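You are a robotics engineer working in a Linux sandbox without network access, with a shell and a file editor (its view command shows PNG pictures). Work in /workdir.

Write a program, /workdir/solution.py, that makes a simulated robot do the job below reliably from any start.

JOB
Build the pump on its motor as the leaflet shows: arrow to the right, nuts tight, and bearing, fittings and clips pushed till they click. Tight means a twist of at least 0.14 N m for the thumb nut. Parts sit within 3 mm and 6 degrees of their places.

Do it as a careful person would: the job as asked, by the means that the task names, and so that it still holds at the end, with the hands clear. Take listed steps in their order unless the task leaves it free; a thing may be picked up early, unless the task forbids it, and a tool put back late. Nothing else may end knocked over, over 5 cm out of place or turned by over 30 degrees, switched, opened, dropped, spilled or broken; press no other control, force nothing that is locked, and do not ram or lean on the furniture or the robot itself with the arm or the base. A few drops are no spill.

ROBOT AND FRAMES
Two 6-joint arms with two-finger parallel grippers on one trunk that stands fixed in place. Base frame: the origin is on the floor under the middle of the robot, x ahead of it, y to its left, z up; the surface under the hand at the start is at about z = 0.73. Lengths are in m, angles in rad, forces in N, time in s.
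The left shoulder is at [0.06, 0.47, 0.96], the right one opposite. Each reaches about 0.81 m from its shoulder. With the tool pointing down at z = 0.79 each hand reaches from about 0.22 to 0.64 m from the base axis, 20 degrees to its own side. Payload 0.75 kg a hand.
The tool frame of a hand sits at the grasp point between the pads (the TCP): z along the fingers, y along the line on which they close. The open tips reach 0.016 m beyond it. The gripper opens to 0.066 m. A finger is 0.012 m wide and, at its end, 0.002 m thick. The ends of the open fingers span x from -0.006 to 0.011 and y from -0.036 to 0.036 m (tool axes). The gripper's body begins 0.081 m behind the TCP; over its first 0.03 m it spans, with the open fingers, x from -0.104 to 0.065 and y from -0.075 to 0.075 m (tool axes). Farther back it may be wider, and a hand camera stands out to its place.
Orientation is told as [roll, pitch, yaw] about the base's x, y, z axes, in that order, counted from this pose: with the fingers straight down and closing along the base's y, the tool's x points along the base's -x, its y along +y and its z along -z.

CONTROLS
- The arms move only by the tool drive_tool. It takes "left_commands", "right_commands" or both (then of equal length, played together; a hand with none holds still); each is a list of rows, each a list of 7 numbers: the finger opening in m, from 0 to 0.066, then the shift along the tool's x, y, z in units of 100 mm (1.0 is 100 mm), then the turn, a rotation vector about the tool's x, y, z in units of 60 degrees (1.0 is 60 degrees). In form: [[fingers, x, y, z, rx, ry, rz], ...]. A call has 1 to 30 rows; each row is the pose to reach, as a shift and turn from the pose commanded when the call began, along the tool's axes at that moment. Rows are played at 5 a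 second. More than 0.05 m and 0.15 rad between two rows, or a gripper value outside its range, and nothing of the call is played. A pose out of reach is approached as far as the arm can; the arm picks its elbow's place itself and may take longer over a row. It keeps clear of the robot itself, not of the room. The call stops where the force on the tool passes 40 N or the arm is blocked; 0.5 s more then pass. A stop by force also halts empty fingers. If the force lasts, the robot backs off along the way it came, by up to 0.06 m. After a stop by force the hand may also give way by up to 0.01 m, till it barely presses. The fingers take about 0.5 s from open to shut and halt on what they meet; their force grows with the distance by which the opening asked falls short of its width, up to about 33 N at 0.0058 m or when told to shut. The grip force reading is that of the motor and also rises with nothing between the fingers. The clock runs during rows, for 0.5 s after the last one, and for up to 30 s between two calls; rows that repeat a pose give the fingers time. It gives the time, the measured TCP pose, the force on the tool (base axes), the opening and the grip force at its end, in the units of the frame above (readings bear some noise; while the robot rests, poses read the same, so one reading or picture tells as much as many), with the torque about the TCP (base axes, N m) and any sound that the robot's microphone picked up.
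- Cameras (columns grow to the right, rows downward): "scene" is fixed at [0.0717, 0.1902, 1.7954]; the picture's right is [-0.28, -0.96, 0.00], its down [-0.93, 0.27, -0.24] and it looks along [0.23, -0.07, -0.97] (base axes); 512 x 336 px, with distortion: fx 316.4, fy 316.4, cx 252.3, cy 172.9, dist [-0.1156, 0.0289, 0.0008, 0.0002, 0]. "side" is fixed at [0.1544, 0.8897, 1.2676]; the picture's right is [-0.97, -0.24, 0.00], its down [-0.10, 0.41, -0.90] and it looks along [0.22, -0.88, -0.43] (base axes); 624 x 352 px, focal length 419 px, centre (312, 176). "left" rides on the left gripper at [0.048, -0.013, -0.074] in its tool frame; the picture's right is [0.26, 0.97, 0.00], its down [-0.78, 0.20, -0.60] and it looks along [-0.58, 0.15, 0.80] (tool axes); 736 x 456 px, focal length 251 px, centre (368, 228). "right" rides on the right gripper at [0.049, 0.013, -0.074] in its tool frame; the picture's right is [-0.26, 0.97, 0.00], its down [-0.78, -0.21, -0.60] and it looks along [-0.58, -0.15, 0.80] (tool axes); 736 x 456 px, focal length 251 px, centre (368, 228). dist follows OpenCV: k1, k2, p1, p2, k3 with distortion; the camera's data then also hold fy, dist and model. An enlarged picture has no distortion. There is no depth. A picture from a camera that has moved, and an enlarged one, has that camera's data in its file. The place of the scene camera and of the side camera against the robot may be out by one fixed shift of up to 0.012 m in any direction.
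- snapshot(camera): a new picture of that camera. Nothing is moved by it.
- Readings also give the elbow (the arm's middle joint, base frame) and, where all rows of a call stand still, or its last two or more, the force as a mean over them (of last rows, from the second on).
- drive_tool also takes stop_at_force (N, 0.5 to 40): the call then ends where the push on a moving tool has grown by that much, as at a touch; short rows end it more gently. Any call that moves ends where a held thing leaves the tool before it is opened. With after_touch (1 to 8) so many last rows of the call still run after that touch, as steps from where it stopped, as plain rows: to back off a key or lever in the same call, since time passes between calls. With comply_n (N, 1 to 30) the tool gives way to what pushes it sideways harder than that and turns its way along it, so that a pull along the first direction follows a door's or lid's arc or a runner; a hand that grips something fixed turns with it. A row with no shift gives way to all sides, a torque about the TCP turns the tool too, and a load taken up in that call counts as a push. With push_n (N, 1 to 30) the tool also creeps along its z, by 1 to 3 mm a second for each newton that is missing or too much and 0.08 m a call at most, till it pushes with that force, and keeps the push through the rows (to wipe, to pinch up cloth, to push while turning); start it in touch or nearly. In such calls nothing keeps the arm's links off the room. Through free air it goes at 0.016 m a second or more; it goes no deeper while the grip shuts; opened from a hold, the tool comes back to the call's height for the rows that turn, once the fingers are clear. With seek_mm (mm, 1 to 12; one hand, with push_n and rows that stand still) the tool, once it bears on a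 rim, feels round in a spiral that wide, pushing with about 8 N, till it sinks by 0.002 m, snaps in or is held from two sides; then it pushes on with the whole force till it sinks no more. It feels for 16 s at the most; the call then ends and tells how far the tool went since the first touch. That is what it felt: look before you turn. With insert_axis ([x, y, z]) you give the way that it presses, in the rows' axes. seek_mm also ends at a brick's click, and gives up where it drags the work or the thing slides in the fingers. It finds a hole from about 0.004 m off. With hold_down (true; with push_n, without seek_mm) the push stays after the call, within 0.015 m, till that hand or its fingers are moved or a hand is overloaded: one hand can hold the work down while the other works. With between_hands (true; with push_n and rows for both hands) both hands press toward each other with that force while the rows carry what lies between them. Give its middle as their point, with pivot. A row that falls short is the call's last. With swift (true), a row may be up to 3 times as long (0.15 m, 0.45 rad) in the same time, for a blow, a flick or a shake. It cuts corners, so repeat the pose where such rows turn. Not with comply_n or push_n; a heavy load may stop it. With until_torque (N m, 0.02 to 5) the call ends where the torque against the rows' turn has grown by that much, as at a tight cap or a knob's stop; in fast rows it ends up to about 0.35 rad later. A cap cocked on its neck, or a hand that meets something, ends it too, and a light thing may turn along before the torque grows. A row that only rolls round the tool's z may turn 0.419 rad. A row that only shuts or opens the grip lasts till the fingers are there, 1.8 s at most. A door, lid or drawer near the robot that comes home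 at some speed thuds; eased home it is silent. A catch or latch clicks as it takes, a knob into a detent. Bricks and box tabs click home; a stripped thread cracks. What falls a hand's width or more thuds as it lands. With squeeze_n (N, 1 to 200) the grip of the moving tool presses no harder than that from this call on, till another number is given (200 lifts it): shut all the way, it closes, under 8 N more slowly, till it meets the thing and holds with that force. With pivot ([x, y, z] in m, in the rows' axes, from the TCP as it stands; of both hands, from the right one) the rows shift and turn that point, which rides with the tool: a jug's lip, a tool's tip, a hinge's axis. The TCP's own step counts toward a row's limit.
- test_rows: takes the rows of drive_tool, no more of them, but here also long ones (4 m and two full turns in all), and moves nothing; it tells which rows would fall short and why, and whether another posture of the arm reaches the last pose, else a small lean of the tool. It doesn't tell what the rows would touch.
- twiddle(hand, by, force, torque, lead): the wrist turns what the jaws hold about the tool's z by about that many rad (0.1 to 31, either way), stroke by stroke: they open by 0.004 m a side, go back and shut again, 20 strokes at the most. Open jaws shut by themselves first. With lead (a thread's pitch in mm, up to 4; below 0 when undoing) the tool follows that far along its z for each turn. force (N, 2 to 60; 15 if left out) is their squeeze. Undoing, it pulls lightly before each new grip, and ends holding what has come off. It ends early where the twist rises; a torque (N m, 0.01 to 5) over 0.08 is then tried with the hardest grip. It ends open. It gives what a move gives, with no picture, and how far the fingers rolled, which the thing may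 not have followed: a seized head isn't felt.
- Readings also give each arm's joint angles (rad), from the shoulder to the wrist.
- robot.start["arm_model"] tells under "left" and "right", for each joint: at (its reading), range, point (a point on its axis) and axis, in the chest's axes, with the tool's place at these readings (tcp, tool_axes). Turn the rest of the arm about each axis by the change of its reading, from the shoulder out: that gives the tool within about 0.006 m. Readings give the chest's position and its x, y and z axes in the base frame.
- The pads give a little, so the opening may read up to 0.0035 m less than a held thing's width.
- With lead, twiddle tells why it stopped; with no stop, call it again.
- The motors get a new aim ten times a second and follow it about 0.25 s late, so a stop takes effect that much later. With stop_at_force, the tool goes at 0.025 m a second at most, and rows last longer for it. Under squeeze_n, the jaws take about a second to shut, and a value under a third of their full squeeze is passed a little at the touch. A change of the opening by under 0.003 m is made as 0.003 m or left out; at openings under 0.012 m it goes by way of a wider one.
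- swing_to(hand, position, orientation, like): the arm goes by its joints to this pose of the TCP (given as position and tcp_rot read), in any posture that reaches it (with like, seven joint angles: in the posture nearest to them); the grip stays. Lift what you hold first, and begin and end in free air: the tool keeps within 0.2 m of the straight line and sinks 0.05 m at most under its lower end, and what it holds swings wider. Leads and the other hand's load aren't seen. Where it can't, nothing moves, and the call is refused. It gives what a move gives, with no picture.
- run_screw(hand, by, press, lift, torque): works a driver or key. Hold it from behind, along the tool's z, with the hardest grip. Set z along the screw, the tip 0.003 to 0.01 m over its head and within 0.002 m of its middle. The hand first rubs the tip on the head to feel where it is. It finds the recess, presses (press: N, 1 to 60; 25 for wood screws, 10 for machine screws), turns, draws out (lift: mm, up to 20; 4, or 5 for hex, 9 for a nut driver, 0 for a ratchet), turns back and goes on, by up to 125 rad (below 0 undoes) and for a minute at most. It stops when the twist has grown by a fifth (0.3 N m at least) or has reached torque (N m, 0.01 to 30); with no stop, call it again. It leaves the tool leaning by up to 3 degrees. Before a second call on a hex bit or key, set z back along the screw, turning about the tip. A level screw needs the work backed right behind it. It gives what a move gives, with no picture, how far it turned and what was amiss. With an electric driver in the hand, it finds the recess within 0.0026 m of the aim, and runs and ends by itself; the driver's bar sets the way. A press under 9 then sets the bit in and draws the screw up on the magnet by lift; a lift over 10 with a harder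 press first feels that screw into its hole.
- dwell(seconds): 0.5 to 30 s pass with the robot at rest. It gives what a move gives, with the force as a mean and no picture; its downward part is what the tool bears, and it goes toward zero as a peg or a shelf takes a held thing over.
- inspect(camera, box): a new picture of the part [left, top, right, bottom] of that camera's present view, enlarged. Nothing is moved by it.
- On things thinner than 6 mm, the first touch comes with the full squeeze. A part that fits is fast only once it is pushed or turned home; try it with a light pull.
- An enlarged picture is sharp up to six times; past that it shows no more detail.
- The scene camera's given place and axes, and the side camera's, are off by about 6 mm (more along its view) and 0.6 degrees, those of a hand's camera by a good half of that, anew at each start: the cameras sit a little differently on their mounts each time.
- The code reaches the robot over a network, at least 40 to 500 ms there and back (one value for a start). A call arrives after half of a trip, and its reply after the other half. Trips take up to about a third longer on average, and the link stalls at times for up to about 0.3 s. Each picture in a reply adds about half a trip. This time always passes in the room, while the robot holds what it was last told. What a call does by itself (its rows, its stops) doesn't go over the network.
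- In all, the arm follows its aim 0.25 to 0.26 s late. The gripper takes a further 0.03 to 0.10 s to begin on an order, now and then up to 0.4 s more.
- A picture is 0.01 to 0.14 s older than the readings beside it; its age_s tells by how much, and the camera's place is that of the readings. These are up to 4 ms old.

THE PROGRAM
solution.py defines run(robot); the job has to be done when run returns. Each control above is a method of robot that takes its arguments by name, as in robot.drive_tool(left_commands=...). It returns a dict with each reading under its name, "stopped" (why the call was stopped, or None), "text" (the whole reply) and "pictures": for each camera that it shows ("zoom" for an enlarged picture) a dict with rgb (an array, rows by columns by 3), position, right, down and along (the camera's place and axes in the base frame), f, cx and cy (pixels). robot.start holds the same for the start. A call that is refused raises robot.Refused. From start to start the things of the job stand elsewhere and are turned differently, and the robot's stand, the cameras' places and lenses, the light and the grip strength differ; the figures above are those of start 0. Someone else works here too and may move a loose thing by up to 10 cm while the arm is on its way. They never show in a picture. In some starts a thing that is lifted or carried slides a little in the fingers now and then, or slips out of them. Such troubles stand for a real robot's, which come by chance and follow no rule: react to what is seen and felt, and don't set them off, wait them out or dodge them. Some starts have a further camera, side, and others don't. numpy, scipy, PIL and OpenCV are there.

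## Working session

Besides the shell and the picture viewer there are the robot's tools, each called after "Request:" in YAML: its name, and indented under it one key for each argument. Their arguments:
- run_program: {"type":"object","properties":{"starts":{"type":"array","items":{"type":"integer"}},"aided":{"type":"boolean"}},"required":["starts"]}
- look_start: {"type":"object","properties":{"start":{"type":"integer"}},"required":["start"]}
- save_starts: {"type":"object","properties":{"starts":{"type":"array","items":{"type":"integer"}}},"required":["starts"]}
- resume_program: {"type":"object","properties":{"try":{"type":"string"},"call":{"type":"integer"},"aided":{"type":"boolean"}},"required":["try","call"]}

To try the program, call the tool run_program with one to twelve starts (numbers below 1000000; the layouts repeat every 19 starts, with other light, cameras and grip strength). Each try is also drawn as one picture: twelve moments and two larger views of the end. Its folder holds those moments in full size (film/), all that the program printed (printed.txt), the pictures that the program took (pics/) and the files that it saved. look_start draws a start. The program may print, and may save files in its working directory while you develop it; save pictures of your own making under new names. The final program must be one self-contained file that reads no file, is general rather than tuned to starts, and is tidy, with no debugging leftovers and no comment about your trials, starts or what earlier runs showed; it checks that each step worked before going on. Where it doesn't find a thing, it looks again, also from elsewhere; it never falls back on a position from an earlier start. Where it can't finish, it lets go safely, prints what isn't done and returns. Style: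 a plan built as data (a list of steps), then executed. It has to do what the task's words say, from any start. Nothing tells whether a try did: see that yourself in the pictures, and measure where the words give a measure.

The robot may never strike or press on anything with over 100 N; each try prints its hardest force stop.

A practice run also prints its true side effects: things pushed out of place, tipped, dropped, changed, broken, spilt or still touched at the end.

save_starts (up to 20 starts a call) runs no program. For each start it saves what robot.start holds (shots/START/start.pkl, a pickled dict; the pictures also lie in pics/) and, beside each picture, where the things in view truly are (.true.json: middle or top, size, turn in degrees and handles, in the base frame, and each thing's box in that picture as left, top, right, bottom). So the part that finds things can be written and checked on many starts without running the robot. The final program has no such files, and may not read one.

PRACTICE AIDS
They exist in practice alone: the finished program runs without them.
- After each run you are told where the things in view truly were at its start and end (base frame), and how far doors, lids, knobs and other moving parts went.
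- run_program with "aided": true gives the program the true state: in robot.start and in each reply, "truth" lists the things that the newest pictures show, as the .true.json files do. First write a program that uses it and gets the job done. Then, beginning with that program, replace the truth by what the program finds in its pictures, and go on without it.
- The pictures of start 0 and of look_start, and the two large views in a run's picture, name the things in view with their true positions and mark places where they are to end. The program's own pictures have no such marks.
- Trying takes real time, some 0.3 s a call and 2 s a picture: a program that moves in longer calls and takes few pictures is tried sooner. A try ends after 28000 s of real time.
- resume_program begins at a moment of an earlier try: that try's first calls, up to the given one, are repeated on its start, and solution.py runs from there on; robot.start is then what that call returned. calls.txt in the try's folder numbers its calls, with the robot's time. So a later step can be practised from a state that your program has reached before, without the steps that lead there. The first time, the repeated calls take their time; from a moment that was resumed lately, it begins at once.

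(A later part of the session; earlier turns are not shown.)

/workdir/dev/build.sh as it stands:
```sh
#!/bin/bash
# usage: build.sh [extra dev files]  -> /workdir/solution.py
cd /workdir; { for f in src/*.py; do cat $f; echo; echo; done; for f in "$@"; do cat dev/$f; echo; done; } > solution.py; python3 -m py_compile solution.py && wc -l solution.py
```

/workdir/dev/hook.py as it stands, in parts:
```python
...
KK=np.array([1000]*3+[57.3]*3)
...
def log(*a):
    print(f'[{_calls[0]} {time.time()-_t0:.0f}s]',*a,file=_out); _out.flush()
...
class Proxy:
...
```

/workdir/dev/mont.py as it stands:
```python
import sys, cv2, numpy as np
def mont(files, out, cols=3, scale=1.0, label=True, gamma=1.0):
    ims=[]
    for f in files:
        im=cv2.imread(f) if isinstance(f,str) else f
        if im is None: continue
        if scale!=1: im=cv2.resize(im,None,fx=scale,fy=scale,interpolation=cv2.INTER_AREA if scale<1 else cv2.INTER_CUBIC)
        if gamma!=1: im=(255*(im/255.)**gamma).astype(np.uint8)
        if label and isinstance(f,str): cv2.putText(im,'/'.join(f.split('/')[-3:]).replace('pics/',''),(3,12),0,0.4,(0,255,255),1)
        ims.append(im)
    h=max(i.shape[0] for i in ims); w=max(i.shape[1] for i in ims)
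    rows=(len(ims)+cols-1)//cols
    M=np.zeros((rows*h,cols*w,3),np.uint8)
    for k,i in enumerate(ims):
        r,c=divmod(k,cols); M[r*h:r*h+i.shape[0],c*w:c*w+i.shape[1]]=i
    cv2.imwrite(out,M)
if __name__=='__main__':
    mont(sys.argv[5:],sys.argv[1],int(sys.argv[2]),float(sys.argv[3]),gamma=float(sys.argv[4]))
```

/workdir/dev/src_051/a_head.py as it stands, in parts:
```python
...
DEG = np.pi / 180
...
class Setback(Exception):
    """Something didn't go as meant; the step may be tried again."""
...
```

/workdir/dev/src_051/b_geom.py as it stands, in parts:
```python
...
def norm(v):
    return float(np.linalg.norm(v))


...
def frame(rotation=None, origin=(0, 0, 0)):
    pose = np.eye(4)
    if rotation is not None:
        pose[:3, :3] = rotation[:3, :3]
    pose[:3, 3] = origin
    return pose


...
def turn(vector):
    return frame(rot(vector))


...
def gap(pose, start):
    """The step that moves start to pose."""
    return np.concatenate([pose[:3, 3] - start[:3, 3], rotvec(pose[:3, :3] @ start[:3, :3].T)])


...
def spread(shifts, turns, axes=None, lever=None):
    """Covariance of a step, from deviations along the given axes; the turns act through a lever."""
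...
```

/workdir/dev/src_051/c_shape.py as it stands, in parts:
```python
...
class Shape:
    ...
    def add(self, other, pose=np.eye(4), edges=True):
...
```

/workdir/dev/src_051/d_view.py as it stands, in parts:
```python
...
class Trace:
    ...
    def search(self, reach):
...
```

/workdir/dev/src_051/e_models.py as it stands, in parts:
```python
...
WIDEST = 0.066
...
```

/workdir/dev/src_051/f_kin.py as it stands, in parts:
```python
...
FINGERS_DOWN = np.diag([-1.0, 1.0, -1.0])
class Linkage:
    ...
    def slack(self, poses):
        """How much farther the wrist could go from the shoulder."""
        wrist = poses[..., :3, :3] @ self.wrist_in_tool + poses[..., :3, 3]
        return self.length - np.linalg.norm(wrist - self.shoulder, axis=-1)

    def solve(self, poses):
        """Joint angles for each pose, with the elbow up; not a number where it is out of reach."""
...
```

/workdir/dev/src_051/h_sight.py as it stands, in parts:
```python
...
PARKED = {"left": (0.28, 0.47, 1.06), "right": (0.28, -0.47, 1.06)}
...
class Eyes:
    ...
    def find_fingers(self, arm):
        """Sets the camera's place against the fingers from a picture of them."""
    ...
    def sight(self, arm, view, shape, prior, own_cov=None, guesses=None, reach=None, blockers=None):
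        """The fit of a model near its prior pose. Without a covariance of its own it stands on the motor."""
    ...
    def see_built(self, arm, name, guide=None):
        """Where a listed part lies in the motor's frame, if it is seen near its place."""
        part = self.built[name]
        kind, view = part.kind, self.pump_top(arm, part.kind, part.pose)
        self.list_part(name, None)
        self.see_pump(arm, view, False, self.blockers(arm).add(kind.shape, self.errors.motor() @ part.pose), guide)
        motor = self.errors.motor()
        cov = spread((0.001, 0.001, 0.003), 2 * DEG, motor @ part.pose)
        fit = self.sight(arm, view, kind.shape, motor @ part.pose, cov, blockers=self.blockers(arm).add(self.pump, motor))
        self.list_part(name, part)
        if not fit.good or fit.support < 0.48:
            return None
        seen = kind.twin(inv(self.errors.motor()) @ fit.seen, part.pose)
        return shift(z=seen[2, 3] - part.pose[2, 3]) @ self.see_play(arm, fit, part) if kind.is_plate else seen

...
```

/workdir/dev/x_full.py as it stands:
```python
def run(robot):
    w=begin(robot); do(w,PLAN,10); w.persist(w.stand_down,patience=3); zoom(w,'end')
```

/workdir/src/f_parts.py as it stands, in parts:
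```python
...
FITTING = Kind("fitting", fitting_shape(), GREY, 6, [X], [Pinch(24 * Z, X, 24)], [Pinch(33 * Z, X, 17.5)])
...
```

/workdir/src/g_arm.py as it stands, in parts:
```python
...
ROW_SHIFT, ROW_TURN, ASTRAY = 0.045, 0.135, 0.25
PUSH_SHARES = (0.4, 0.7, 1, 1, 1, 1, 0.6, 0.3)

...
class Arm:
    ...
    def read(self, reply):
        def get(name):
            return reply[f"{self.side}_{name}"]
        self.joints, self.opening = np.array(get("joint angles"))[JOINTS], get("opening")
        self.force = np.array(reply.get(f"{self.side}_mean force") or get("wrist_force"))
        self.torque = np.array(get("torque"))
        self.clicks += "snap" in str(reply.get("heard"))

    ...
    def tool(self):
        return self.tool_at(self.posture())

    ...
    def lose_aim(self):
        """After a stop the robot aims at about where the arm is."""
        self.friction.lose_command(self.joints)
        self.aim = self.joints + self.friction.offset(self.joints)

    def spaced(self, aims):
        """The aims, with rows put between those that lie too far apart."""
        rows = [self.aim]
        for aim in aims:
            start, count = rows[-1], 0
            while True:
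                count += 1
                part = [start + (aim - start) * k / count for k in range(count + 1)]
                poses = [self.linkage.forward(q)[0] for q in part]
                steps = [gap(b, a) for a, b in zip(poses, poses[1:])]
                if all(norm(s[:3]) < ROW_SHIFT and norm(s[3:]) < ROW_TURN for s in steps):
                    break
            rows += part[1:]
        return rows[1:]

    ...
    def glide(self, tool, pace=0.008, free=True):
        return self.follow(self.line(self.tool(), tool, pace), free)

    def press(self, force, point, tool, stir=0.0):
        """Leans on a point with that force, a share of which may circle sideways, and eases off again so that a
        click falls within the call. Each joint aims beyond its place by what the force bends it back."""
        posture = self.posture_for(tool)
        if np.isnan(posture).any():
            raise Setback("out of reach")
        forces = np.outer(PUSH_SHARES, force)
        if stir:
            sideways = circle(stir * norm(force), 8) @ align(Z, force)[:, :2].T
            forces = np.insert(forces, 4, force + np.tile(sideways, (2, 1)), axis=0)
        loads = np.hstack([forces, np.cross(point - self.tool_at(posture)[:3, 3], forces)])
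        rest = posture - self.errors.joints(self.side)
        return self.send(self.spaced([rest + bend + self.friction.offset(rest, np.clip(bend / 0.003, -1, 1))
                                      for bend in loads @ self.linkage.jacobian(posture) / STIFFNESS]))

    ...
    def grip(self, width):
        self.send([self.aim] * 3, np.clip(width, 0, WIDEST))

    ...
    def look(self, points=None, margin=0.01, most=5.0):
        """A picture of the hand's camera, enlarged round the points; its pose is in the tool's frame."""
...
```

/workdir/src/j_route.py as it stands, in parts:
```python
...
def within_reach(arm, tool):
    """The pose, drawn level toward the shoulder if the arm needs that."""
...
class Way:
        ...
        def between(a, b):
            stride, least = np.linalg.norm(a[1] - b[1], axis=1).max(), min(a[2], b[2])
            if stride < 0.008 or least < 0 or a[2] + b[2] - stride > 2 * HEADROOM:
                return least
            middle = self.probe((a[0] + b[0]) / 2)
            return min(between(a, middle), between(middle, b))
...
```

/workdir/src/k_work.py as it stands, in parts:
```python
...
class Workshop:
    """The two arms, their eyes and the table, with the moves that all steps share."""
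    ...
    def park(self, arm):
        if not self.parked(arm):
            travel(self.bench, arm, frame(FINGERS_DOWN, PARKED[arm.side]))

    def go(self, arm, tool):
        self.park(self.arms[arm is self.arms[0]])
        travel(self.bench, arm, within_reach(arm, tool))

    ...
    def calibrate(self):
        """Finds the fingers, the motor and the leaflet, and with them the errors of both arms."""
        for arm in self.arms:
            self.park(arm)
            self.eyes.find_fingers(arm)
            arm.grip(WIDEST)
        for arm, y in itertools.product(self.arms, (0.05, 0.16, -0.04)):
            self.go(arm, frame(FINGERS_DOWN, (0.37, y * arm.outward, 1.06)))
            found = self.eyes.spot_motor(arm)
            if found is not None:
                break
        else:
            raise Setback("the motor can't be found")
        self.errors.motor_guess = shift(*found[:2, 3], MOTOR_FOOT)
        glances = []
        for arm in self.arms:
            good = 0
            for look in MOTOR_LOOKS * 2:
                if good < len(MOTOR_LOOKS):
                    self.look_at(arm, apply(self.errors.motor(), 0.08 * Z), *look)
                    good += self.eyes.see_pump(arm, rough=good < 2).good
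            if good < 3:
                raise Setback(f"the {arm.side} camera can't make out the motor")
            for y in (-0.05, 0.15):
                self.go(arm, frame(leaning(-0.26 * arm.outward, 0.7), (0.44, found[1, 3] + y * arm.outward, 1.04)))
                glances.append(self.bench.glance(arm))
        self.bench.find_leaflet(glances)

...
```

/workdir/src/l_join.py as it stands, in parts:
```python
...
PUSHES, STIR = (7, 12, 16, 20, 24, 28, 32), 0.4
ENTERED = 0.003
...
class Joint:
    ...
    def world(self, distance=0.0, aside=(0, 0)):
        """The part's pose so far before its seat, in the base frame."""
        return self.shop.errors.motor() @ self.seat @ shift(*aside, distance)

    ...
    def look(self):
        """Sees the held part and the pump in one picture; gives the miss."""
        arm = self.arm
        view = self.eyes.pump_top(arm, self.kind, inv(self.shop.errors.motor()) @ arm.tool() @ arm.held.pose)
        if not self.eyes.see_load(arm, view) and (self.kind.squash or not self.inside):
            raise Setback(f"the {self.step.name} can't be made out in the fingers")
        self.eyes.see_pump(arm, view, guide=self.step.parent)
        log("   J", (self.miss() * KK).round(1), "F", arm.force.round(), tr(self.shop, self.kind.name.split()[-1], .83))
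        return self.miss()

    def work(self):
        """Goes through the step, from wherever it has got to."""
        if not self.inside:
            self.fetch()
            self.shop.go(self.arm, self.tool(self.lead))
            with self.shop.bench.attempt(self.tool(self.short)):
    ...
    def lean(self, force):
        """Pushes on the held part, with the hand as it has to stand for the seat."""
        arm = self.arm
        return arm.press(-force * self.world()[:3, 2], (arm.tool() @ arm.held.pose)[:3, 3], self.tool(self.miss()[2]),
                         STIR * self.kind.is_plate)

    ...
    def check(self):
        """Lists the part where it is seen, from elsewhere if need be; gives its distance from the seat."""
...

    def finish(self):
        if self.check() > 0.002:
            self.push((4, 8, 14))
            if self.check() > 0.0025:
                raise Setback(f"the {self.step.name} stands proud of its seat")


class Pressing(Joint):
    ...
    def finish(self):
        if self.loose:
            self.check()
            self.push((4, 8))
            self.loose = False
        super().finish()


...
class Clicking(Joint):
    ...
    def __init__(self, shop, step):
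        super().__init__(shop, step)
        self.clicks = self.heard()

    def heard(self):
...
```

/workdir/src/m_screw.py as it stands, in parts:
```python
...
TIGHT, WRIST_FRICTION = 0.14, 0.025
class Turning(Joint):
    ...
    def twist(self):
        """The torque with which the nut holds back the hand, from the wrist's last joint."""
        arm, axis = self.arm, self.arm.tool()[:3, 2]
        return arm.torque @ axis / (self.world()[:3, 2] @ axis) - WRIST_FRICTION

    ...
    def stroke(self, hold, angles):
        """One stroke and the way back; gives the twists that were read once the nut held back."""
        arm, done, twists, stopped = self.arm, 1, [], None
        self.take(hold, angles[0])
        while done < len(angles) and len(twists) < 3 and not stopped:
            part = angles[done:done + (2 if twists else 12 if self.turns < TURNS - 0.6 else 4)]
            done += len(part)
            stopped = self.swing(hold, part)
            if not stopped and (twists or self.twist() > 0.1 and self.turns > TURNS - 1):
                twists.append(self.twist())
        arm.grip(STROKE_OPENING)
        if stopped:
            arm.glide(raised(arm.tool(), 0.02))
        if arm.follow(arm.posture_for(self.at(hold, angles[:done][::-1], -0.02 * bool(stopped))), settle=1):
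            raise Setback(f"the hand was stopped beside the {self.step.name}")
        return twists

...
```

```bash
cd /workdir && awk '/^\[15(1[89]|[2-4][0-9]) /' runs/055_start23/out.txt | cut -c1-120 | sed 's/  */ /g' | head -40; python3 - <<'EOF'
import pickle,glob,numpy as np
for s in range(19):
    d=pickle.load(open(f'/workdir/shots/{s}/start.pkl','rb'))
    print(s,d['left_position'],d['left_joint angles'][3],d['right_position'],d['right_joint angles'][3])
EOF
```

```text
[1518 2923s] load 654 s=0.54 z=0.8 n=303 [-21.22 0.1 16.71]
[1518 2923s] sight 655 s=0.53 z=0.6 n=142 [516.73 0.54 732.66]
[1518 2923s] J [ 0.4 0.4 1.1 0.3 0.4 -0.4] F [ 4. -4. -10.] [([0.51, -0.058, 0.874], -1.0, 90)]
[1522 2931s] sight 656 s=0.76 z=1.5 n=121 [515.8 0.31 730.7 ]
[1522 2931s] sight 657 s=0.42 z=1.8 n=262 [515.34 -30.88 874.78]
[1525 2937s] sight 658 s=0.75 z=1.3 n=466 [517.36 0.27 732.92]
[1525 2937s] sight 659 s=0.34 z=0.7 n=126 [515.04 -29.74 875.14]
[1528 2943s] sight 660 s=0.69 z=1.2 n=362 [517.5 1.02 732.42]
[1528 2943s] sight 661 s=0.46 z=1.8 n=390 [515.03 -31.05 874.98]
[1531 2948s] sight 662 s=0.79 z=2.2 n=366 [518.34 1.3 731.83]
[1531 2948s] sight 663 s=0.42 z=2.0 n=360 [515.45 -31.55 873.98]
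[1534 2954s] sight 664 s=0.79 z=3.1 n=339 [520.02 0.53 733.15]
[1534 2954s] sight 665 s=0.48 z=1.7 n=331 [515.74 -30.93 874.47]
[1537 2960s] sight 666 s=0.60 z=1.8 n=421 [516.63 -0.61 732.78]
[1537 2960s] sight 667 s=0.37 z=0.6 n=93 [515.01 -28.55 875.27]
[1540 2965s] sight 668 s=0.66 z=1.6 n=228 [517.03 1.01 731.59]
[1540 2965s] sight 669 s=0.43 z=1.9 n=349 [515.21 -31.04 875.09]
[1542 2968s] sight 670 s=0.60 z=3.0 n=772 [517.37 2.26 732.5 ]
[1542 2968s] perch 671 s=0.31 z=2.4 n=192 [513.24 -54.67 883.29]
[1545 2973s] sight 672 s=0.55 z=1.7 n=790 [515.87 -0.26 733.59]
[1545 2974s] perch 673 s=0.29 z=2.1 n=55 [510.32 46.13 886.81]
[1545 2974s] SETBACK the fitting 1 isn't seen in its place
[1546 2975s] zoom 674 setback
[1546 2975s] SAVED setback1 call 1546 clock None
[1547 2975s] LEG fitting left 98 True 1.96 [390.08 407.79 744.61] 0.0
0 [0.3351, 0.1119, 1.0152] 1.257 [0.3335, -0.115, 1.0156] 1.278
1 [0.2872, 0.0316, 1.065] 0.73 [0.3367, -0.3043, 1.1023] 1.546
2 [0.3382, 0.2465, 1.059] 1.573 [0.2835, -0.0534, 1.0799] 0.848
3 [0.3143, 0.1621, 1.0853] 1.285 [0.3346, -0.1123, 1.0154] 1.264
4 [0.265, 0.117, 1.0669] 1.312 [0.3191, -0.1516, 1.0558] 1.342
5 [0.3604, 0.2119, 1.0606] 1.395 [0.276, -0.0852, 1.0664] 1.131
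6 [0.286, 0.0426, 1.0459] 0.932 [0.3264, -0.2618, 1.058] 1.646
7 [0.3395, 0.0977, 1.0147] 1.176 [0.3213, -0.2682, 1.1165] 1.464
8 [0.3602, 0.2134, 1.05] 1.436 [0.3459, -0.0657, 1.0143] 0.974
9 [0.3103, 0.172, 1.1126] 1.222 [0.3269, -0.1304, 1.0156] 1.363
10 [0.2881, -0.0098, 1.0136] 0.611 [0.4041, -0.4309, 1.0616] 1.602
11 [0.2872, 0.0333, 1.0383] 0.894 [0.3426, -0.2402, 1.0895] 1.431
12 [0.3032, 0.1829, 1.0926] 1.367 [0.3448, -0.0705, 1.0144] 1.005
13 [0.3415, 0.0898, 1.0152] 1.127 [0.3772, -0.2473, 1.0578] 1.442
14 [0.2963, 0.3633, 1.0527] 1.925 [0.2872, -0.0062, 1.0137] 0.784
15 [0.2878, -0.0143, 1.0134] 0.55 [0.4279, -0.3653, 1.0443] 1.508
16 [0.3518, 0.0249, 1.014] 0.599 [0.3389, -0.3225, 1.1273] 1.473
17 [0.3451, 0.0737, 1.0146] 1.03 [0.3537, -0.2216, 1.0572] 1.459
18 [0.2831, 0.0573, 1.0509] 1.014 [0.3659, -0.2524, 1.0477] 1.531
```

```bash
cd /workdir && F=runs/055_start23/fits; python3 dev/mont.py dev/m.png 2 1.0 1.0 $F/0657* $F/0661* $F/0665* $F/0669*
```

```text
(no output)
```

View /workdir/dev/m.png

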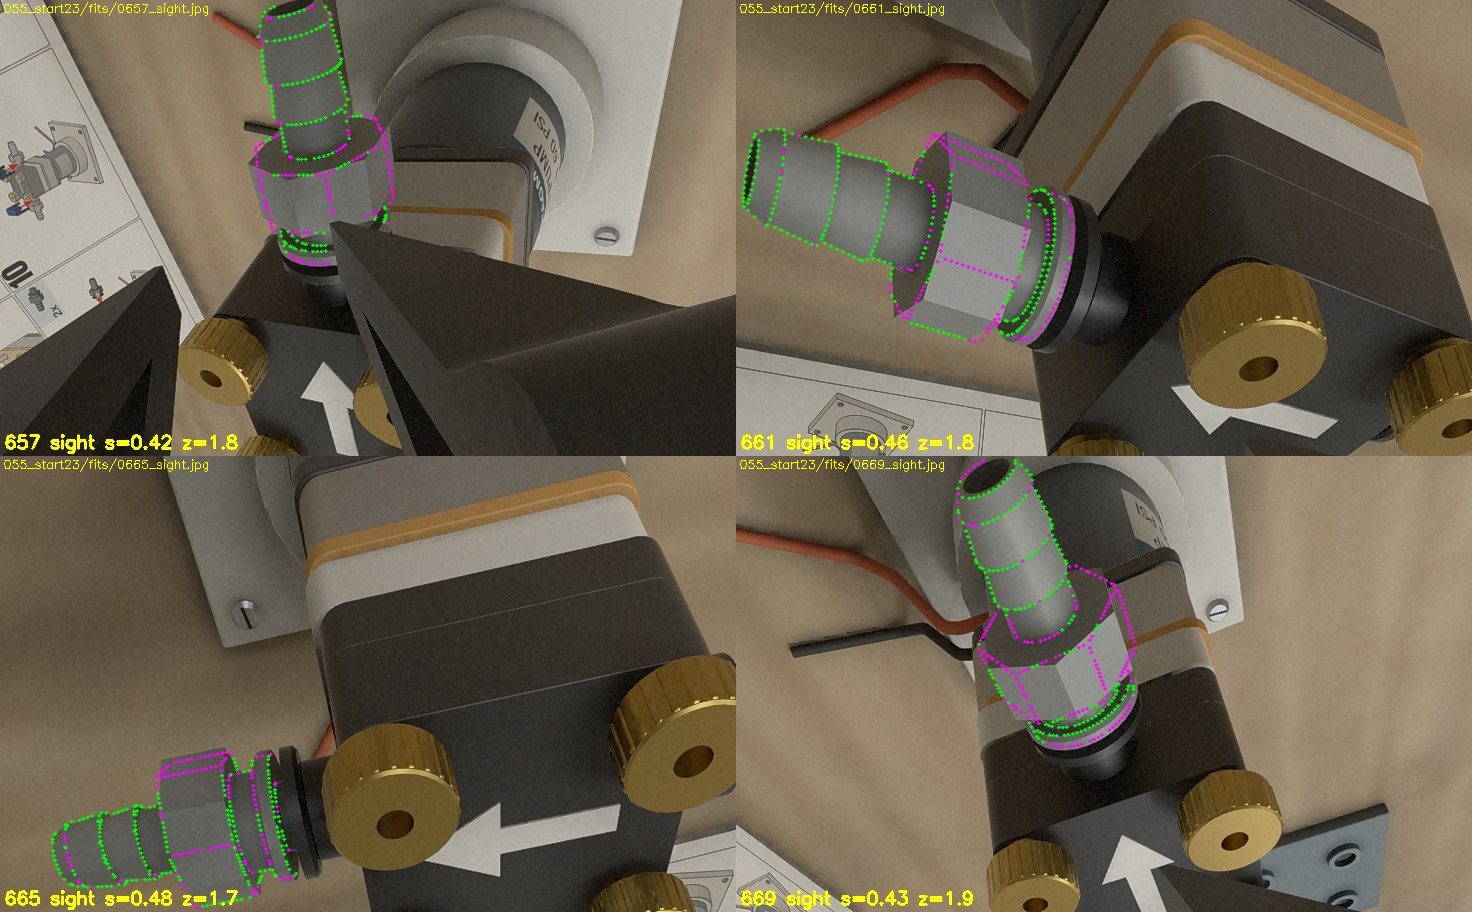

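```bash
cd /workdir && cat > dev/clicks.py <<'EOF'
import glob,re,sys
for d in sorted(sum((glob.glob(f'/workdir/runs/{a}_*') for a in sys.argv[1:]),[])):
    try: L=open(d+'/out.txt').read().split('\n')
    except: continue
    out=[]; step=''; last=''; mode='g'
    for l in L:
        if ' STEP ' in l: step=l.split('STEP ')[1]; last='0'; mode='g'
        if 'PUSH ' in l: mode='p'; last='0'
        m=re.search(r'(leant|pushed) (\d+)',l)
        if m: last=m.group(2)
        if 'snap' in l and 'ROBOT' in l: out.append(f'{step[:3]}>{mode}{last}')
        if 'blocked' in l and 'ROBOT' in l: out.append(f'[{step[:3]} BLOCK >{mode}{last}]')
        if 'limit at' in l and 'ROBOT' in l: out.append(f'[{step[:3]} FORCE >{mode}{last}]')
    print(d.split('/')[-1],' '.join(out))
EOF
python3 dev/clicks.py 049 050 051 052 053 054 055
```

```text
049_start23 
050_start23 bea>g0
050_start26 [bea FORCE >g0] bea>p12 fit>g0 fit>g0 cli>g0 cli>g0
050_start28 bea>g0 fit>g0 fit>g0 cli>g0 cli>g0
050_start31 bea>g0 fit>g0 [fit BLOCK >g0] fit>g0 cli>g0 cli>g0
051_start19 bea>g0 fit>g0 fit>g0 cli>g0 cli>g0
051_start20 
051_start21 bea>g0 fit>g0 fit>g0 cli>g0 cli>g0
051_start22 bea>g0 fit>g0 fit>g0 cli>g0 cli>g0
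051_start23 bea>g0 [thu FORCE >g0] [fit FORCE >g0] [fit FORCE >g0] [fit FORCE >g0]
051_start24 bea>g0 [car FORCE >g0] [car FORCE >g0] [car FORCE >g0]
051_start25 bea>p12 fit>g0 fit>g0 cli>g0 cli>p12
051_start27 bea>g0 fit>g0 fit>g0 cli>g0 cli>g0
051_start30 bea>g0 fit>g0 fit>p16 cli>g0 cli>g0
051_start32 bea>g0 fit>g0 fit>g0 cli>g0 cli>g0
051_start33 bea>g0 fit>g0 [fit BLOCK >p28] [fit BLOCK >p28] [fit BLOCK >p28] [fit BLOCK >p28] [fit BLOCK >p28] [fit BLOCK >p28]
051_start36 bea>g0 fit>g0 fit>g0 cli>g0 cli>p7
052_start33 
053_start33 
054_start23 
055_start20 bea>g12 fit>g16 fit>g20 cli>g16 cli>g12
055_start23 bea>g7 [thu FORCE >g0] [fit BLOCK >g20] fit>g20 fit>g20 [fit BLOCK >g20] cli>g12 cli>g12
055_start24 bea>g16 fit>g20 fit>g20 cli>g7 cli>g12
055_start29 [ BLOCK >g] bea>g16 fit>g16 fit>g16 cli>g12 cli>g12
055_start33 bea>g16 fit>g16 fit>g12 cli>g16 cli>g12
055_start35 bea>g12 fit>g12 fit>g20 cli>g12 cli>g12
055_start37 bea>g16 fit>g20 fit>g20 cli>g12 cli>g7
055_start38 bea>p12 fit>g20 fit>g20 cli>g7
```

```bash
cd /workdir && grep -h -B1 -A1 "STOP.*blocked" runs/05*/out.txt | grep "STOP\|ROBOT" | cut -c1-260 | sed 's/  */ /g; s/the commanded pose is now the measured one//' | head -40; grep -n "BEND" runs/04*/out.txt | tail -30 | cut -c1-220 | sed 's/  */ /g'
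```

```text
[1581 3065s] ROBOT drive_tool stopped in row 7 (left hand): the arm was blocked;  []
[1581 3065s] STOP stopped in row 7 (left hand): the arm was blocked;  [ 1.07 0.93 1.03 -1.24 0.77 0.1 ] [ 1.02 0.9 1.04 -1.24 0.77 0.1 ]
[1583 3069s] ROBOT drive_tool None [('heard', 'thud')]
[1710 3323s] ROBOT drive_tool stopped in row 7 (left hand): the arm was blocked;  [('heard', 'snap')]
[1710 3323s] STOP stopped in row 7 (left hand): the arm was blocked;  [ 0.89 0.78 1.04 -0.48 1.04 -0.53] [ 0.92 0.73 1.01 -0.48 1.03 -0.54]
[1 3s] ROBOT drive_tool stopped in row 23 (left hand): the arm was blocked;  []
[1 3s] STOP stopped in row 23 (left hand): the arm was blocked;  [0.55 0.87 0.02 0. 2.22 0.55] [ 0. -0.47 2.01 0. 1.59 0. ]
runs/044_start12/out.txt:474:[339 643s] BEND [ 1. 25. 10. 22. -1. 1.] tau [-0.47 3.74 1.78 0.81 -0.5 0.03] F [-1.4 0.1 7.8] [ 0.06 -0.07 -0.03]
runs/046_start23/out.txt:181:[123 176s] BEND [ 1. 36. 17. 1. 20. 8.] tau [-0.36 6.45 3.97 -0.02 1.32 -0.01] F [-0.4 -0.4 9.8] [-0.12 -0.11 0.01]
runs/046_start23/out.txt:186:[125 178s] BEND [ 1. 45. 33. 1. 16. 2.] tau [-0.03 9.9 5.96 -0.05 1.87 -0.12] F [-0.4 0.2 15.2] [-0.17 -0.07 0.09]
runs/046_start34/out.txt:230:[141 215s] BEND [ 1. 29. 10. 23. 0. -0.] tau [ 0.02 6.32 3.7 1.59 -0.23 0.06] F [ 1.5 0.9 12.1] [-0.12 0.01 0. ]
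runs/046_start34/out.txt:235:[143 218s] BEND [-1. 41. 15. 33. 1. -2.] tau [ 0.16 7.94 4.45 1.99 -0.39 0.05] F [ 1.2 0.3 15.1] [-0.08 -0.08 0.06]
runs/046_start34/out.txt:388:[268 428s] BEND [ 0. 20. 10. 1. -3. 1.] tau [-0.03 3.28 1.62 0.03 0.01 -0.03] F [-1.1 -0.6 6. ] [ 0.16 -0.17 -0.01]
runs/046_start34/out.txt:452:[321 542s] BEND [ 1. 21. 16. -3. 2. 0.] tau [0.27 3.21 1.96 0.2 0.17 0. ] F [1.2 0.1 5.9] [-0.03 0.05 0. ]
runs/046_start34/out.txt:456:[323 550s] BEND [ 0. 26. 21. -2. 2. 0.] tau [ 0.2 5.05 2.99 0.22 0.25 -0.03] F [1. 0.3 9.1] [ 0. -0.03 -0.03]
runs/046_start34/out.txt:502:[365 631s] BEND [ 0. 23. 6. -0. 4. -1.] tau [ 0.21 2.14 1.36 0.14 0.14 -0.02] F [1. 0.2 4. ] [-0.03 0.04 -0.02]
runs/046_start34/out.txt:506:[367 642s] BEND [ 0. 31. 11. 2. 9. -0.] tau [0.36 4.74 3.09 0.28 0.43 0.01] F [2.3 0.6 8.6] [-0.01 0.05 0.01]
runs/046_start34/out.txt:551:[408 764s] BEND [-1. 17. 10. 1. 1. -3.] tau [-0.18 2.75 1.59 -0.02 0.04 -0.03] F [0. 0.5 5.3] [ 0.01 0.04 -0.03]
runs/046_start34/out.txt:555:[410 777s] BEND [-1. 30. 20. 1. -5. -3.] tau [-0.08 7.56 4.04 0.22 -0.26 0.02] F [-0.5 -0.1 14.9] [-0.12 0.17 0. ]
runs/046_start34/out.txt:703:[525 1032s] BEND [-0. 22. 6. -3. 5. 2.] tau [-0.07 3.5 2.05 0.02 0.09 -0.02] F [0.1 0.3 6.7] [ 0.05 0.01 -0.02]
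runs/046_start34/out.txt:707:[527 1040s] BEND [ 0. 28. 13. -3. 5. 2.] tau [ 0.11 5.33 3.64 0.15 0.57 -0.04] F [2.3 1.3 9.9] [ 0.05 0. -0.04]
runs/046_start34/out.txt:781:[576 1123s] BEND [ 0. 22. 7. -7. 9. 1.] tau [ 0. 3.48 2.69 -0.21 0.7 0.02] F [2. 1.2 6.2] [ 0.01 -0.09 0. ]
runs/046_start34/out.txt:1294:[1169 2631s] BEND [ 39. -14. -2. 27. -17. 2.] tau [ 3.35 -1.06 -1.93 1.41 -1.21 0.08] F [-1.3 -8.2 -1.1] [-0.25 0.07 0.06]
runs/046_start34/out.txt:1298:[1171 2638s] BEND [ 66. -18. -5. 43. -20. 2.] tau [ 4.73 -1.51 -2.34 1.94 -1.34 0.11] F [ -0.6 -11. -1.9] [-0.24 0.05 0.1 ]
runs/046_start34/out.txt:1302:[1173 2646s] BEND [ 85. -24. -6. 57. -25. 1.] tau [ 6.51 -1.98 -3.26 2.65 -1.91 0.07] F [ -1.2 -15.1 -2.4] [-0.36 0.03 0.05]
runs/046_start34/out.txt:1307:[1175 2653s] BEND [105. -26. -10. 64. -29. 0.] tau [ 8.14 -2.31 -3.53 3.26 -1.93 0.09] F [ -0.1 -18.3 -3.2] [-0.3 -0.04 0.08]
runs/046_start34/out.txt:1388:[1244 2777s] BEND [-38. 8. 5. -26. 17. 5.] tau [-3.37 -1.18 0.09 -1.33 0.76 0.02] F [-1. 6.7 -2.8] [ 0.25 -0.04 0.03]
runs/046_start34/out.txt:1392:[1246 2783s] BEND [-65. 12. 13. -39. 17. 4.] tau [-5.33 0.05 1.43 -2.04 1.43 -0.03] F [-0.8 11.4 -1.1] [ 0.28 -0.09 -0.02]
runs/046_start34/out.txt:1396:[1248 2790s] BEND [-88. 13. 18. -50. 21. 3.] tau [-6.65 0.86 2.53 -2.55 2.01 -0.02] F [ 0.4 15.2 0. ] [ 0.28 -0.01 -0.01]
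runs/046_start34/out.txt:1400:[1250 2797s] BEND [-107. 13. 19. -60. 28. -1.] tau [-8.43 2.4 4.59 -3.19 3.13 0.01] F [ 3.2 21.1 2.2] [0.27 0.08 0.03]
runs/046_start34/out.txt:1405:[1252 2804s] BEND [-128. 19. 17. -69. 36. 2.] tau [-9.97 3.06 4.8 -3.82 3.13 0.01] F [ 0.7 22.6 3.2] [ 0.48 -0.04 0.03]
runs/046_start34/out.txt:1455:[1303 2900s] BEND [-1. 34. 3. 6. 15. -6.] tau [ 0.48 4.83 3.32 0.45 0.56 -0.01] F [ 1.3 -0.4 9.2] [ 0.06 -0.09 0.01]
runs/046_start34/out.txt:1459:[1305 2907s] BEND [-1. 43. 17. 5. 10. -3.] tau [ 0.16 7.75 5.05 0.47 0.65 -0.03] F [ 0.7 0. 15.1] [ 0.05 -0.07 -0.02]
runs/046_start34/out.txt:1464:[1307 2913s] BEND [-1. 48. 26. 6. 11. -5.] tau [ 0.42 8.81 6.11 0.61 1.01 -0.04] F [ 2.4 0.4 17. ] [ 0.06 -0.08 -0.03]
runs/046_start34/out.txt:1516:[1357 3014s] BEND [-2. 35. 7. 8. 9. -1.] tau [ 0.49 6.5 3.58 0.57 0.09 -0.03] F [-0.2 -1.2 11.9] [ 0.01 -0.05 -0.03]
runs/046_start34/out.txt:1520:[1359 3021s] BEND [-2. 49. 12. 10. 12. 2.] tau [0.26 8.84 5.25 0.63 0.49 0. ] F [ 0.7 -0.1 15.9] [ 0.07 -0.06 0.02]
runs/046_start34/out.txt:1525:[1361 3029s] BEND [ 0. 48. 34. 5. 0. 3.] tau [-0.34 11.6 6.84 0.48 0.51 -0.02] F [ 0.2 0.9 21.2] [ 0.07 0.16 -0.02]
```

```bash
cd /workdir && python3 - <<'EOF'
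from dev.ed import *
sub('src/g_arm.py','''    def spaced(self, aims):''','''    def unbend(self, position):
        """Goes by its joints, fingers down: in a straight move a stretched elbow may fold the wrong way."""
        like = np.insert(self.linkage.solve(frame(FINGERS_DOWN, position)), 2, 0).tolist()
        self.read(self.robot.swing_to(hand=self.side, position=list(position), orientation=[0, 0, 0], like=like))
        self.lose_aim()

    def spaced(self, aims):''')
sub('src/g_arm.py','PUSH_SHARES = (0.4, 0.7, 1, 1, 1, 1, 0.6, 0.3)','PUSH_SHARES = (0.4, 0.7, 1, 1, 1, 0.6, 0.3)')
sub('src/g_arm.py','forces = np.insert(forces, 4, force','forces = np.insert(forces, 3, force')
sub('src/k_work.py','''        for arm in self.arms:
            self.park(arm)
            self.eyes.find_fingers(arm)''','''        for arm in self.arms:
            if arm.linkage.slack(arm.tool()) < 0.008:
                arm.unbend(PARKED[arm.side])
            self.park(arm)
            self.eyes.find_fingers(arm)''')
sub('src/h_sight.py','''        cov = spread((0.001, 0.001, 0.003), 2 * DEG, motor @ part.pose)
        fit = self.sight(arm, view, kind.shape, motor @ part.pose, cov, blockers=self.blockers(arm).add(self.pump, motor))
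''','''        prior, spun = motor @ part.pose, (-15, 0, 15, 30) if kind is FITTING else (0,)
        cov = spread((0.001, 0.001, 0.003), DEG * np.array([2, 2, max(2, *spun)]), prior)
        fit = self.sight(arm, view, kind.shape, prior, cov, [prior @ turn(angle * DEG * Z) for angle in spun],
                         blockers=self.blockers(arm).add(self.pump, motor))
''')
between('src/l_join.py','''        self.clicks = self.heard()
''','''    def finish(self):
        self.check()
        if not self.clicked():''','''        self.clicks, self.firmest = self.heard(), 0

    def heard(self):
        return sum(arm.clicks for arm in self.shop.arms)

    def clicked(self):
        return self.heard() > self.clicks

    def drive(self):
        """Leans harder and harder on the part, till it clicks or the fingers slide on it. One that lies level might
        fall out unclicked, so it gets the whole force while it is held."""
        arm, most = self.arm, 24 if self.seat[2, 2] > 0.5 else max(PUSHES)
        arm.glide(self.tool(-0.001), 0.003, free=False)
        limit = arm.tool()[:3, 3] @ self.world()[:3, 2] - max(self.look()[2], 0) - 0.006
        for force in (force for force in PUSHES if min(self.firmest, 20) <= force <= most and not self.clicked()):
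            self.firmest = force
            stopped = self.lean(force)
            log("   leant", force)
            if self.clicked() or arm.tool()[:3, 3] @ self.world()[:3, 2] < limit:
                return
            if self.look()[2] > self.step.entry - ENTERED:
                self.inside = False
                raise Setback(f"the {self.step.name} has been drawn out again")

''')
EOF
sed -n '/^class Clicking/,$p' src/l_join.py; cat src/c_shape.py | sed -n 1,5p; sed -n '/^def locate/,$p' src/d_view.py
```

```text
class Clicking(Joint):
    """A part that is pushed till it is heard to click."""

    def __init__(self, shop, step):
        super().__init__(shop, step)
        self.clicks, self.firmest = self.heard(), 0

    def heard(self):
        return sum(arm.clicks for arm in self.shop.arms)

    def clicked(self):
        return self.heard() > self.clicks

    def drive(self):
        """Leans harder and harder on the part, till it clicks or the fingers slide on it. One that lies level might
        fall out unclicked, so it gets the whole force while it is held."""
        arm, most = self.arm, 24 if self.seat[2, 2] > 0.5 else max(PUSHES)
        arm.glide(self.tool(-0.001), 0.003, free=False)
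        limit = arm.tool()[:3, 3] @ self.world()[:3, 2] - max(self.look()[2], 0) - 0.006
        for force in (force for force in PUSHES if min(self.firmest, 20) <= force <= most and not self.clicked()):
            self.firmest = force
            stopped = self.lean(force)
            log("   leant", force)
            if self.clicked() or arm.tool()[:3, 3] @ self.world()[:3, 2] < limit:
                return
            if self.look()[2] > self.step.entry - ENTERED:
                self.inside = False
                raise Setback(f"the {self.step.name} has been drawn out again")

    def finish(self):
        self.check()
        if not self.clicked():
            self.push(PUSHES, self.clicked)
            self.check()
        if not self.clicked():
            raise Setback(f"the {self.step.name} doesn't click")
# ---------------------------------------------------------------- edge models


def circle(radius, count, centre=(0, 0), phase=0.0):
    angle = phase + np.arange(count) * 2 * np.pi / count
def locate(shape, views, guesses, cov, reach, blockers=None, tries=4, prior=None, cell=4, reaches=(16, 10, 5, 3)):
    """The best fit of the model within about `reach` metres of one of the guesses."""
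    view, starts = views[0], []
    for guess in guesses:
        pixels = int(min(reach * view.f / view.project(guess[:3, 3])[1], 300)) + 4
        starts += [(*found, guess) for found in slides(shape, guess, view, pixels, blockers, cell)]
    starts.sort(key=lambda start: -start[0])
    starts = [s for s in starts[:tries] if s[0] > 0.7 * starts[0][0]] or [(0, guesses[0], guesses[0])]
    fits = [Fit(shape, views, pose, guess if prior is None else prior, cov, blockers, reaches)
            for _, pose, guess in starts]
    return max(fits, key=lambda fit: fit.merit)
```

```bash
cd /workdir && python3 - <<'EOF'
from dev.ed import *
sub('src/l_join.py','self.clicks, self.firmest = self.heard(), 0','self.clicks = self.heard()\n        self.forces = PUSHES[:-2] if self.seat[2, 2] > 0.5 else PUSHES')
between('src/l_join.py','''        arm, most = self.arm, 24''','''    def finish(self):
        self.check()
        if not self.clicked():''','''        arm = self.arm
        arm.glide(self.tool(-0.001), 0.003, free=False)
        limit = arm.tool()[:3, 3] @ self.world()[:3, 2] - max(self.look()[2], 0) - 0.006
        for force in itertools.takewhile(lambda _: not self.clicked(), self.forces):
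            self.lean(force)
            log("   leant", force)
            if self.clicked() or arm.tool()[:3, 3] @ self.world()[:3, 2] < limit:
                return
            if self.look()[2] > self.step.entry - ENTERED:
                self.inside, self.forces = False, [more for more in self.forces if more > force] or [force]
                raise Setback(f"the {self.step.name} has been drawn out again")

''')
sub('src/m_screw.py','''                twists.append(self.twist())
''','''                twists.append(self.twist())
                if twists[-1] > 2 * TIGHT or norm(arm.force) > 20:
                    break
''')
EOF
cat > dev/x_t.py <<'EOF'
def run(robot):
    w=Workshop(Proxy(robot))
    for arm in w.arms:
        log('slack',arm.linkage.slack(arm.tool()),arm.joints)
        if arm.linkage.slack(arm.tool())<0.008:
            arm.unbend(PARKED[arm.side]); log(w.robot.last['text']); log(arm.joints,arm.aim,arm.tool()[:3,3])
        w.park(arm); w.eyes.find_fingers(arm); arm.grip(WIDEST); log(arm.joints,arm.aim,arm.tool()[:3,3])
    for arm in w.arms:
        g=frame(FINGERS_DOWN,(0.37,0.05*arm.outward,1.06)); w.go(arm,g); log(gap(arm.tool(),within_reach(arm,g))*KK)
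EOF
dev/build.sh hook.py x_a.py x_t.py
```

```text
2556 solution.py
```

Request:
run_program:
  starts: [29]

```text
start 29: the program ran to its end; ended at 28 s after 13 calls; force stops 0; side effects: none; picture: runs/056_start29/film.png
truly, at the start (base frame, m): bearing housing middle [0.274, -0.134, 0.741], turned 130.0 degrees; pump diaphragm middle [0.229, 0.002, 0.735], turned 109.0 degrees; valve plate middle [0.252, 0.141, 0.736], turned -171.0 degrees; valve cartridge middle [0.332, -0.036, 0.739], turned 115.0 degrees; valve cartridge middle [0.372, 0.173, 0.748], turned -128.0 degrees; valve cartridge middle [0.325, 0.248, 0.739], turned -153.0 degrees; valve cartridge middle [0.437, 0.018, 0.739], turned -16.0 degrees; pump cover middle [0.249, -0.469, 0.745], turned 113.0 degrees; drive bearing middle [0.35, 0.051, 0.737], turned -155.0 degrees; thumb nut middle [0.326, -0.25, 0.737], turned 81.0 degrees; thumb nut middle [0.357, -0.198, 0.737], turned -82.0 degrees; thumb nut middle [0.525, -0.197, 0.737], turned 83.0 degrees; thumb nut middle [0.281, -0.27, 0.737], turned 79.0 degrees; port fitting middle [0.488, 0.339, 0.742], turned 125.0 degrees; port clip middle [0.344, -0.341, 0.737], turned -20.0 degrees; port fitting middle [0.337, -0.412, 0.742], turned 80.0 degrees
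truly, at the end (base frame, m): bearing housing middle [0.274, -0.134, 0.741], turned 130.0 degrees; pump diaphragm middle [0.229, 0.002, 0.735], turned 109.0 degrees; valve plate middle [0.252, 0.141, 0.736], turned -171.0 degrees; valve cartridge middle [0.332, -0.036, 0.739], turned 115.0 degrees; valve cartridge middle [0.372, 0.173, 0.748], turned -128.0 degrees; valve cartridge middle [0.325, 0.248, 0.739], turned -153.0 degrees; valve cartridge middle [0.437, 0.018, 0.739], turned -16.0 degrees; pump cover middle [0.249, -0.469, 0.745], turned 113.0 degrees; drive bearing middle [0.35, 0.051, 0.737], turned -155.0 degrees; thumb nut middle [0.326, -0.25, 0.737], turned 81.0 degrees; thumb nut middle [0.357, -0.198, 0.737], turned -82.0 degrees; thumb nut middle [0.525, -0.197, 0.737], turned 83.0 degrees; thumb nut middle [0.281, -0.27, 0.737], turned 79.0 degrees; port fitting middle [0.488, 0.339, 0.742], turned 125.0 degrees; port clip middle [0.344, -0.341, 0.737], turned -20.0 degrees; port fitting middle [0.337, -0.412, 0.742], turned 80.0 degrees
```

```bash
cd /workdir && cut -c1-200 runs/056_start29/out.txt
```

```text
[0 0s] slack -7.164339992737911e-05 [1.   0.95 0.19 0.   2.02 1.  ]
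[1 1s] clock: 2.9
left_position: [0.2809, 0.4689, 1.0567]
left_tcp_rot: [0.002, 0.014, -0.002]
left_wrist_force: [2.0, -1.1, 0.6]
left_torque: [0.01, 0.0, 0.03]
left_opening: 0.0659
left_finger_force: 0.1
left_joint angles: [0.007, -0.447, 0.0, 2.018, -0.002, 1.587, 0.003]
left_elbow: [-0.0159, 0.4698, 1.256]
right_position: [0.3351, -0.3571, 1.0746]
right_tcp_rot: [-0.005, 0.016, 0.002]
right_wrist_force: [-0.3, 0.3, 0.0]
right_torque: [-0.01, 0.02, -0.01]
right_opening: 0.0659
right_finger_force: 0.0
right_joint angles: [0.387, -0.192, 0.0, 1.735, 0.002, 1.618, 0.386]
right_elbow: [0.0611, -0.47, 1.2658]
chest position: [0.0003, 0.0001, 0.9599]
chest axes: [[1.0, 0.0, 0.0], [0.0, 1.0, 0.0], [0.0, 0.0, 1.0]]
[1 1s] [ 0.01 -0.45  2.02 -0.    1.59  0.  ] [ 0.01 -0.45  2.01 -0.    1.59  0.  ] [0.28 0.47 1.06]
[4 3s] fingers 1 s=0.67 z=1.7 n=268 [ 0.28 -2.04  1.63]
[5 4s] [ 0.   -0.45  2.02 -0.    1.59  0.  ] [ 0.01 -0.45  2.01 -0.    1.59  0.  ] [0.28 0.47 1.06]
[5 4s] slack 0.1706946737032634 [ 0.39 -0.19  1.74  0.    1.62  0.39]
[9 6s] fingers 2 s=0.77 z=1.6 n=262 [-0.73 -2.91 -0.19]
[10 7s] [ 0.   -0.46  2.01 -0.    1.59  0.  ] [-0.   -0.47  2.01 -0.    1.59 -0.  ] [ 0.28 -0.47  1.06]
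[11 9s] [-8.01  1.33  0.09 -0.22 -0.   -0.11]
[13 13s] [-5.59 -1.25  2.47  0.34  0.06  0.43]
```

```bash
cd /workdir && dev/build.sh hook.py x_a.py x_full.py
```

```text
2549 solution.py
```

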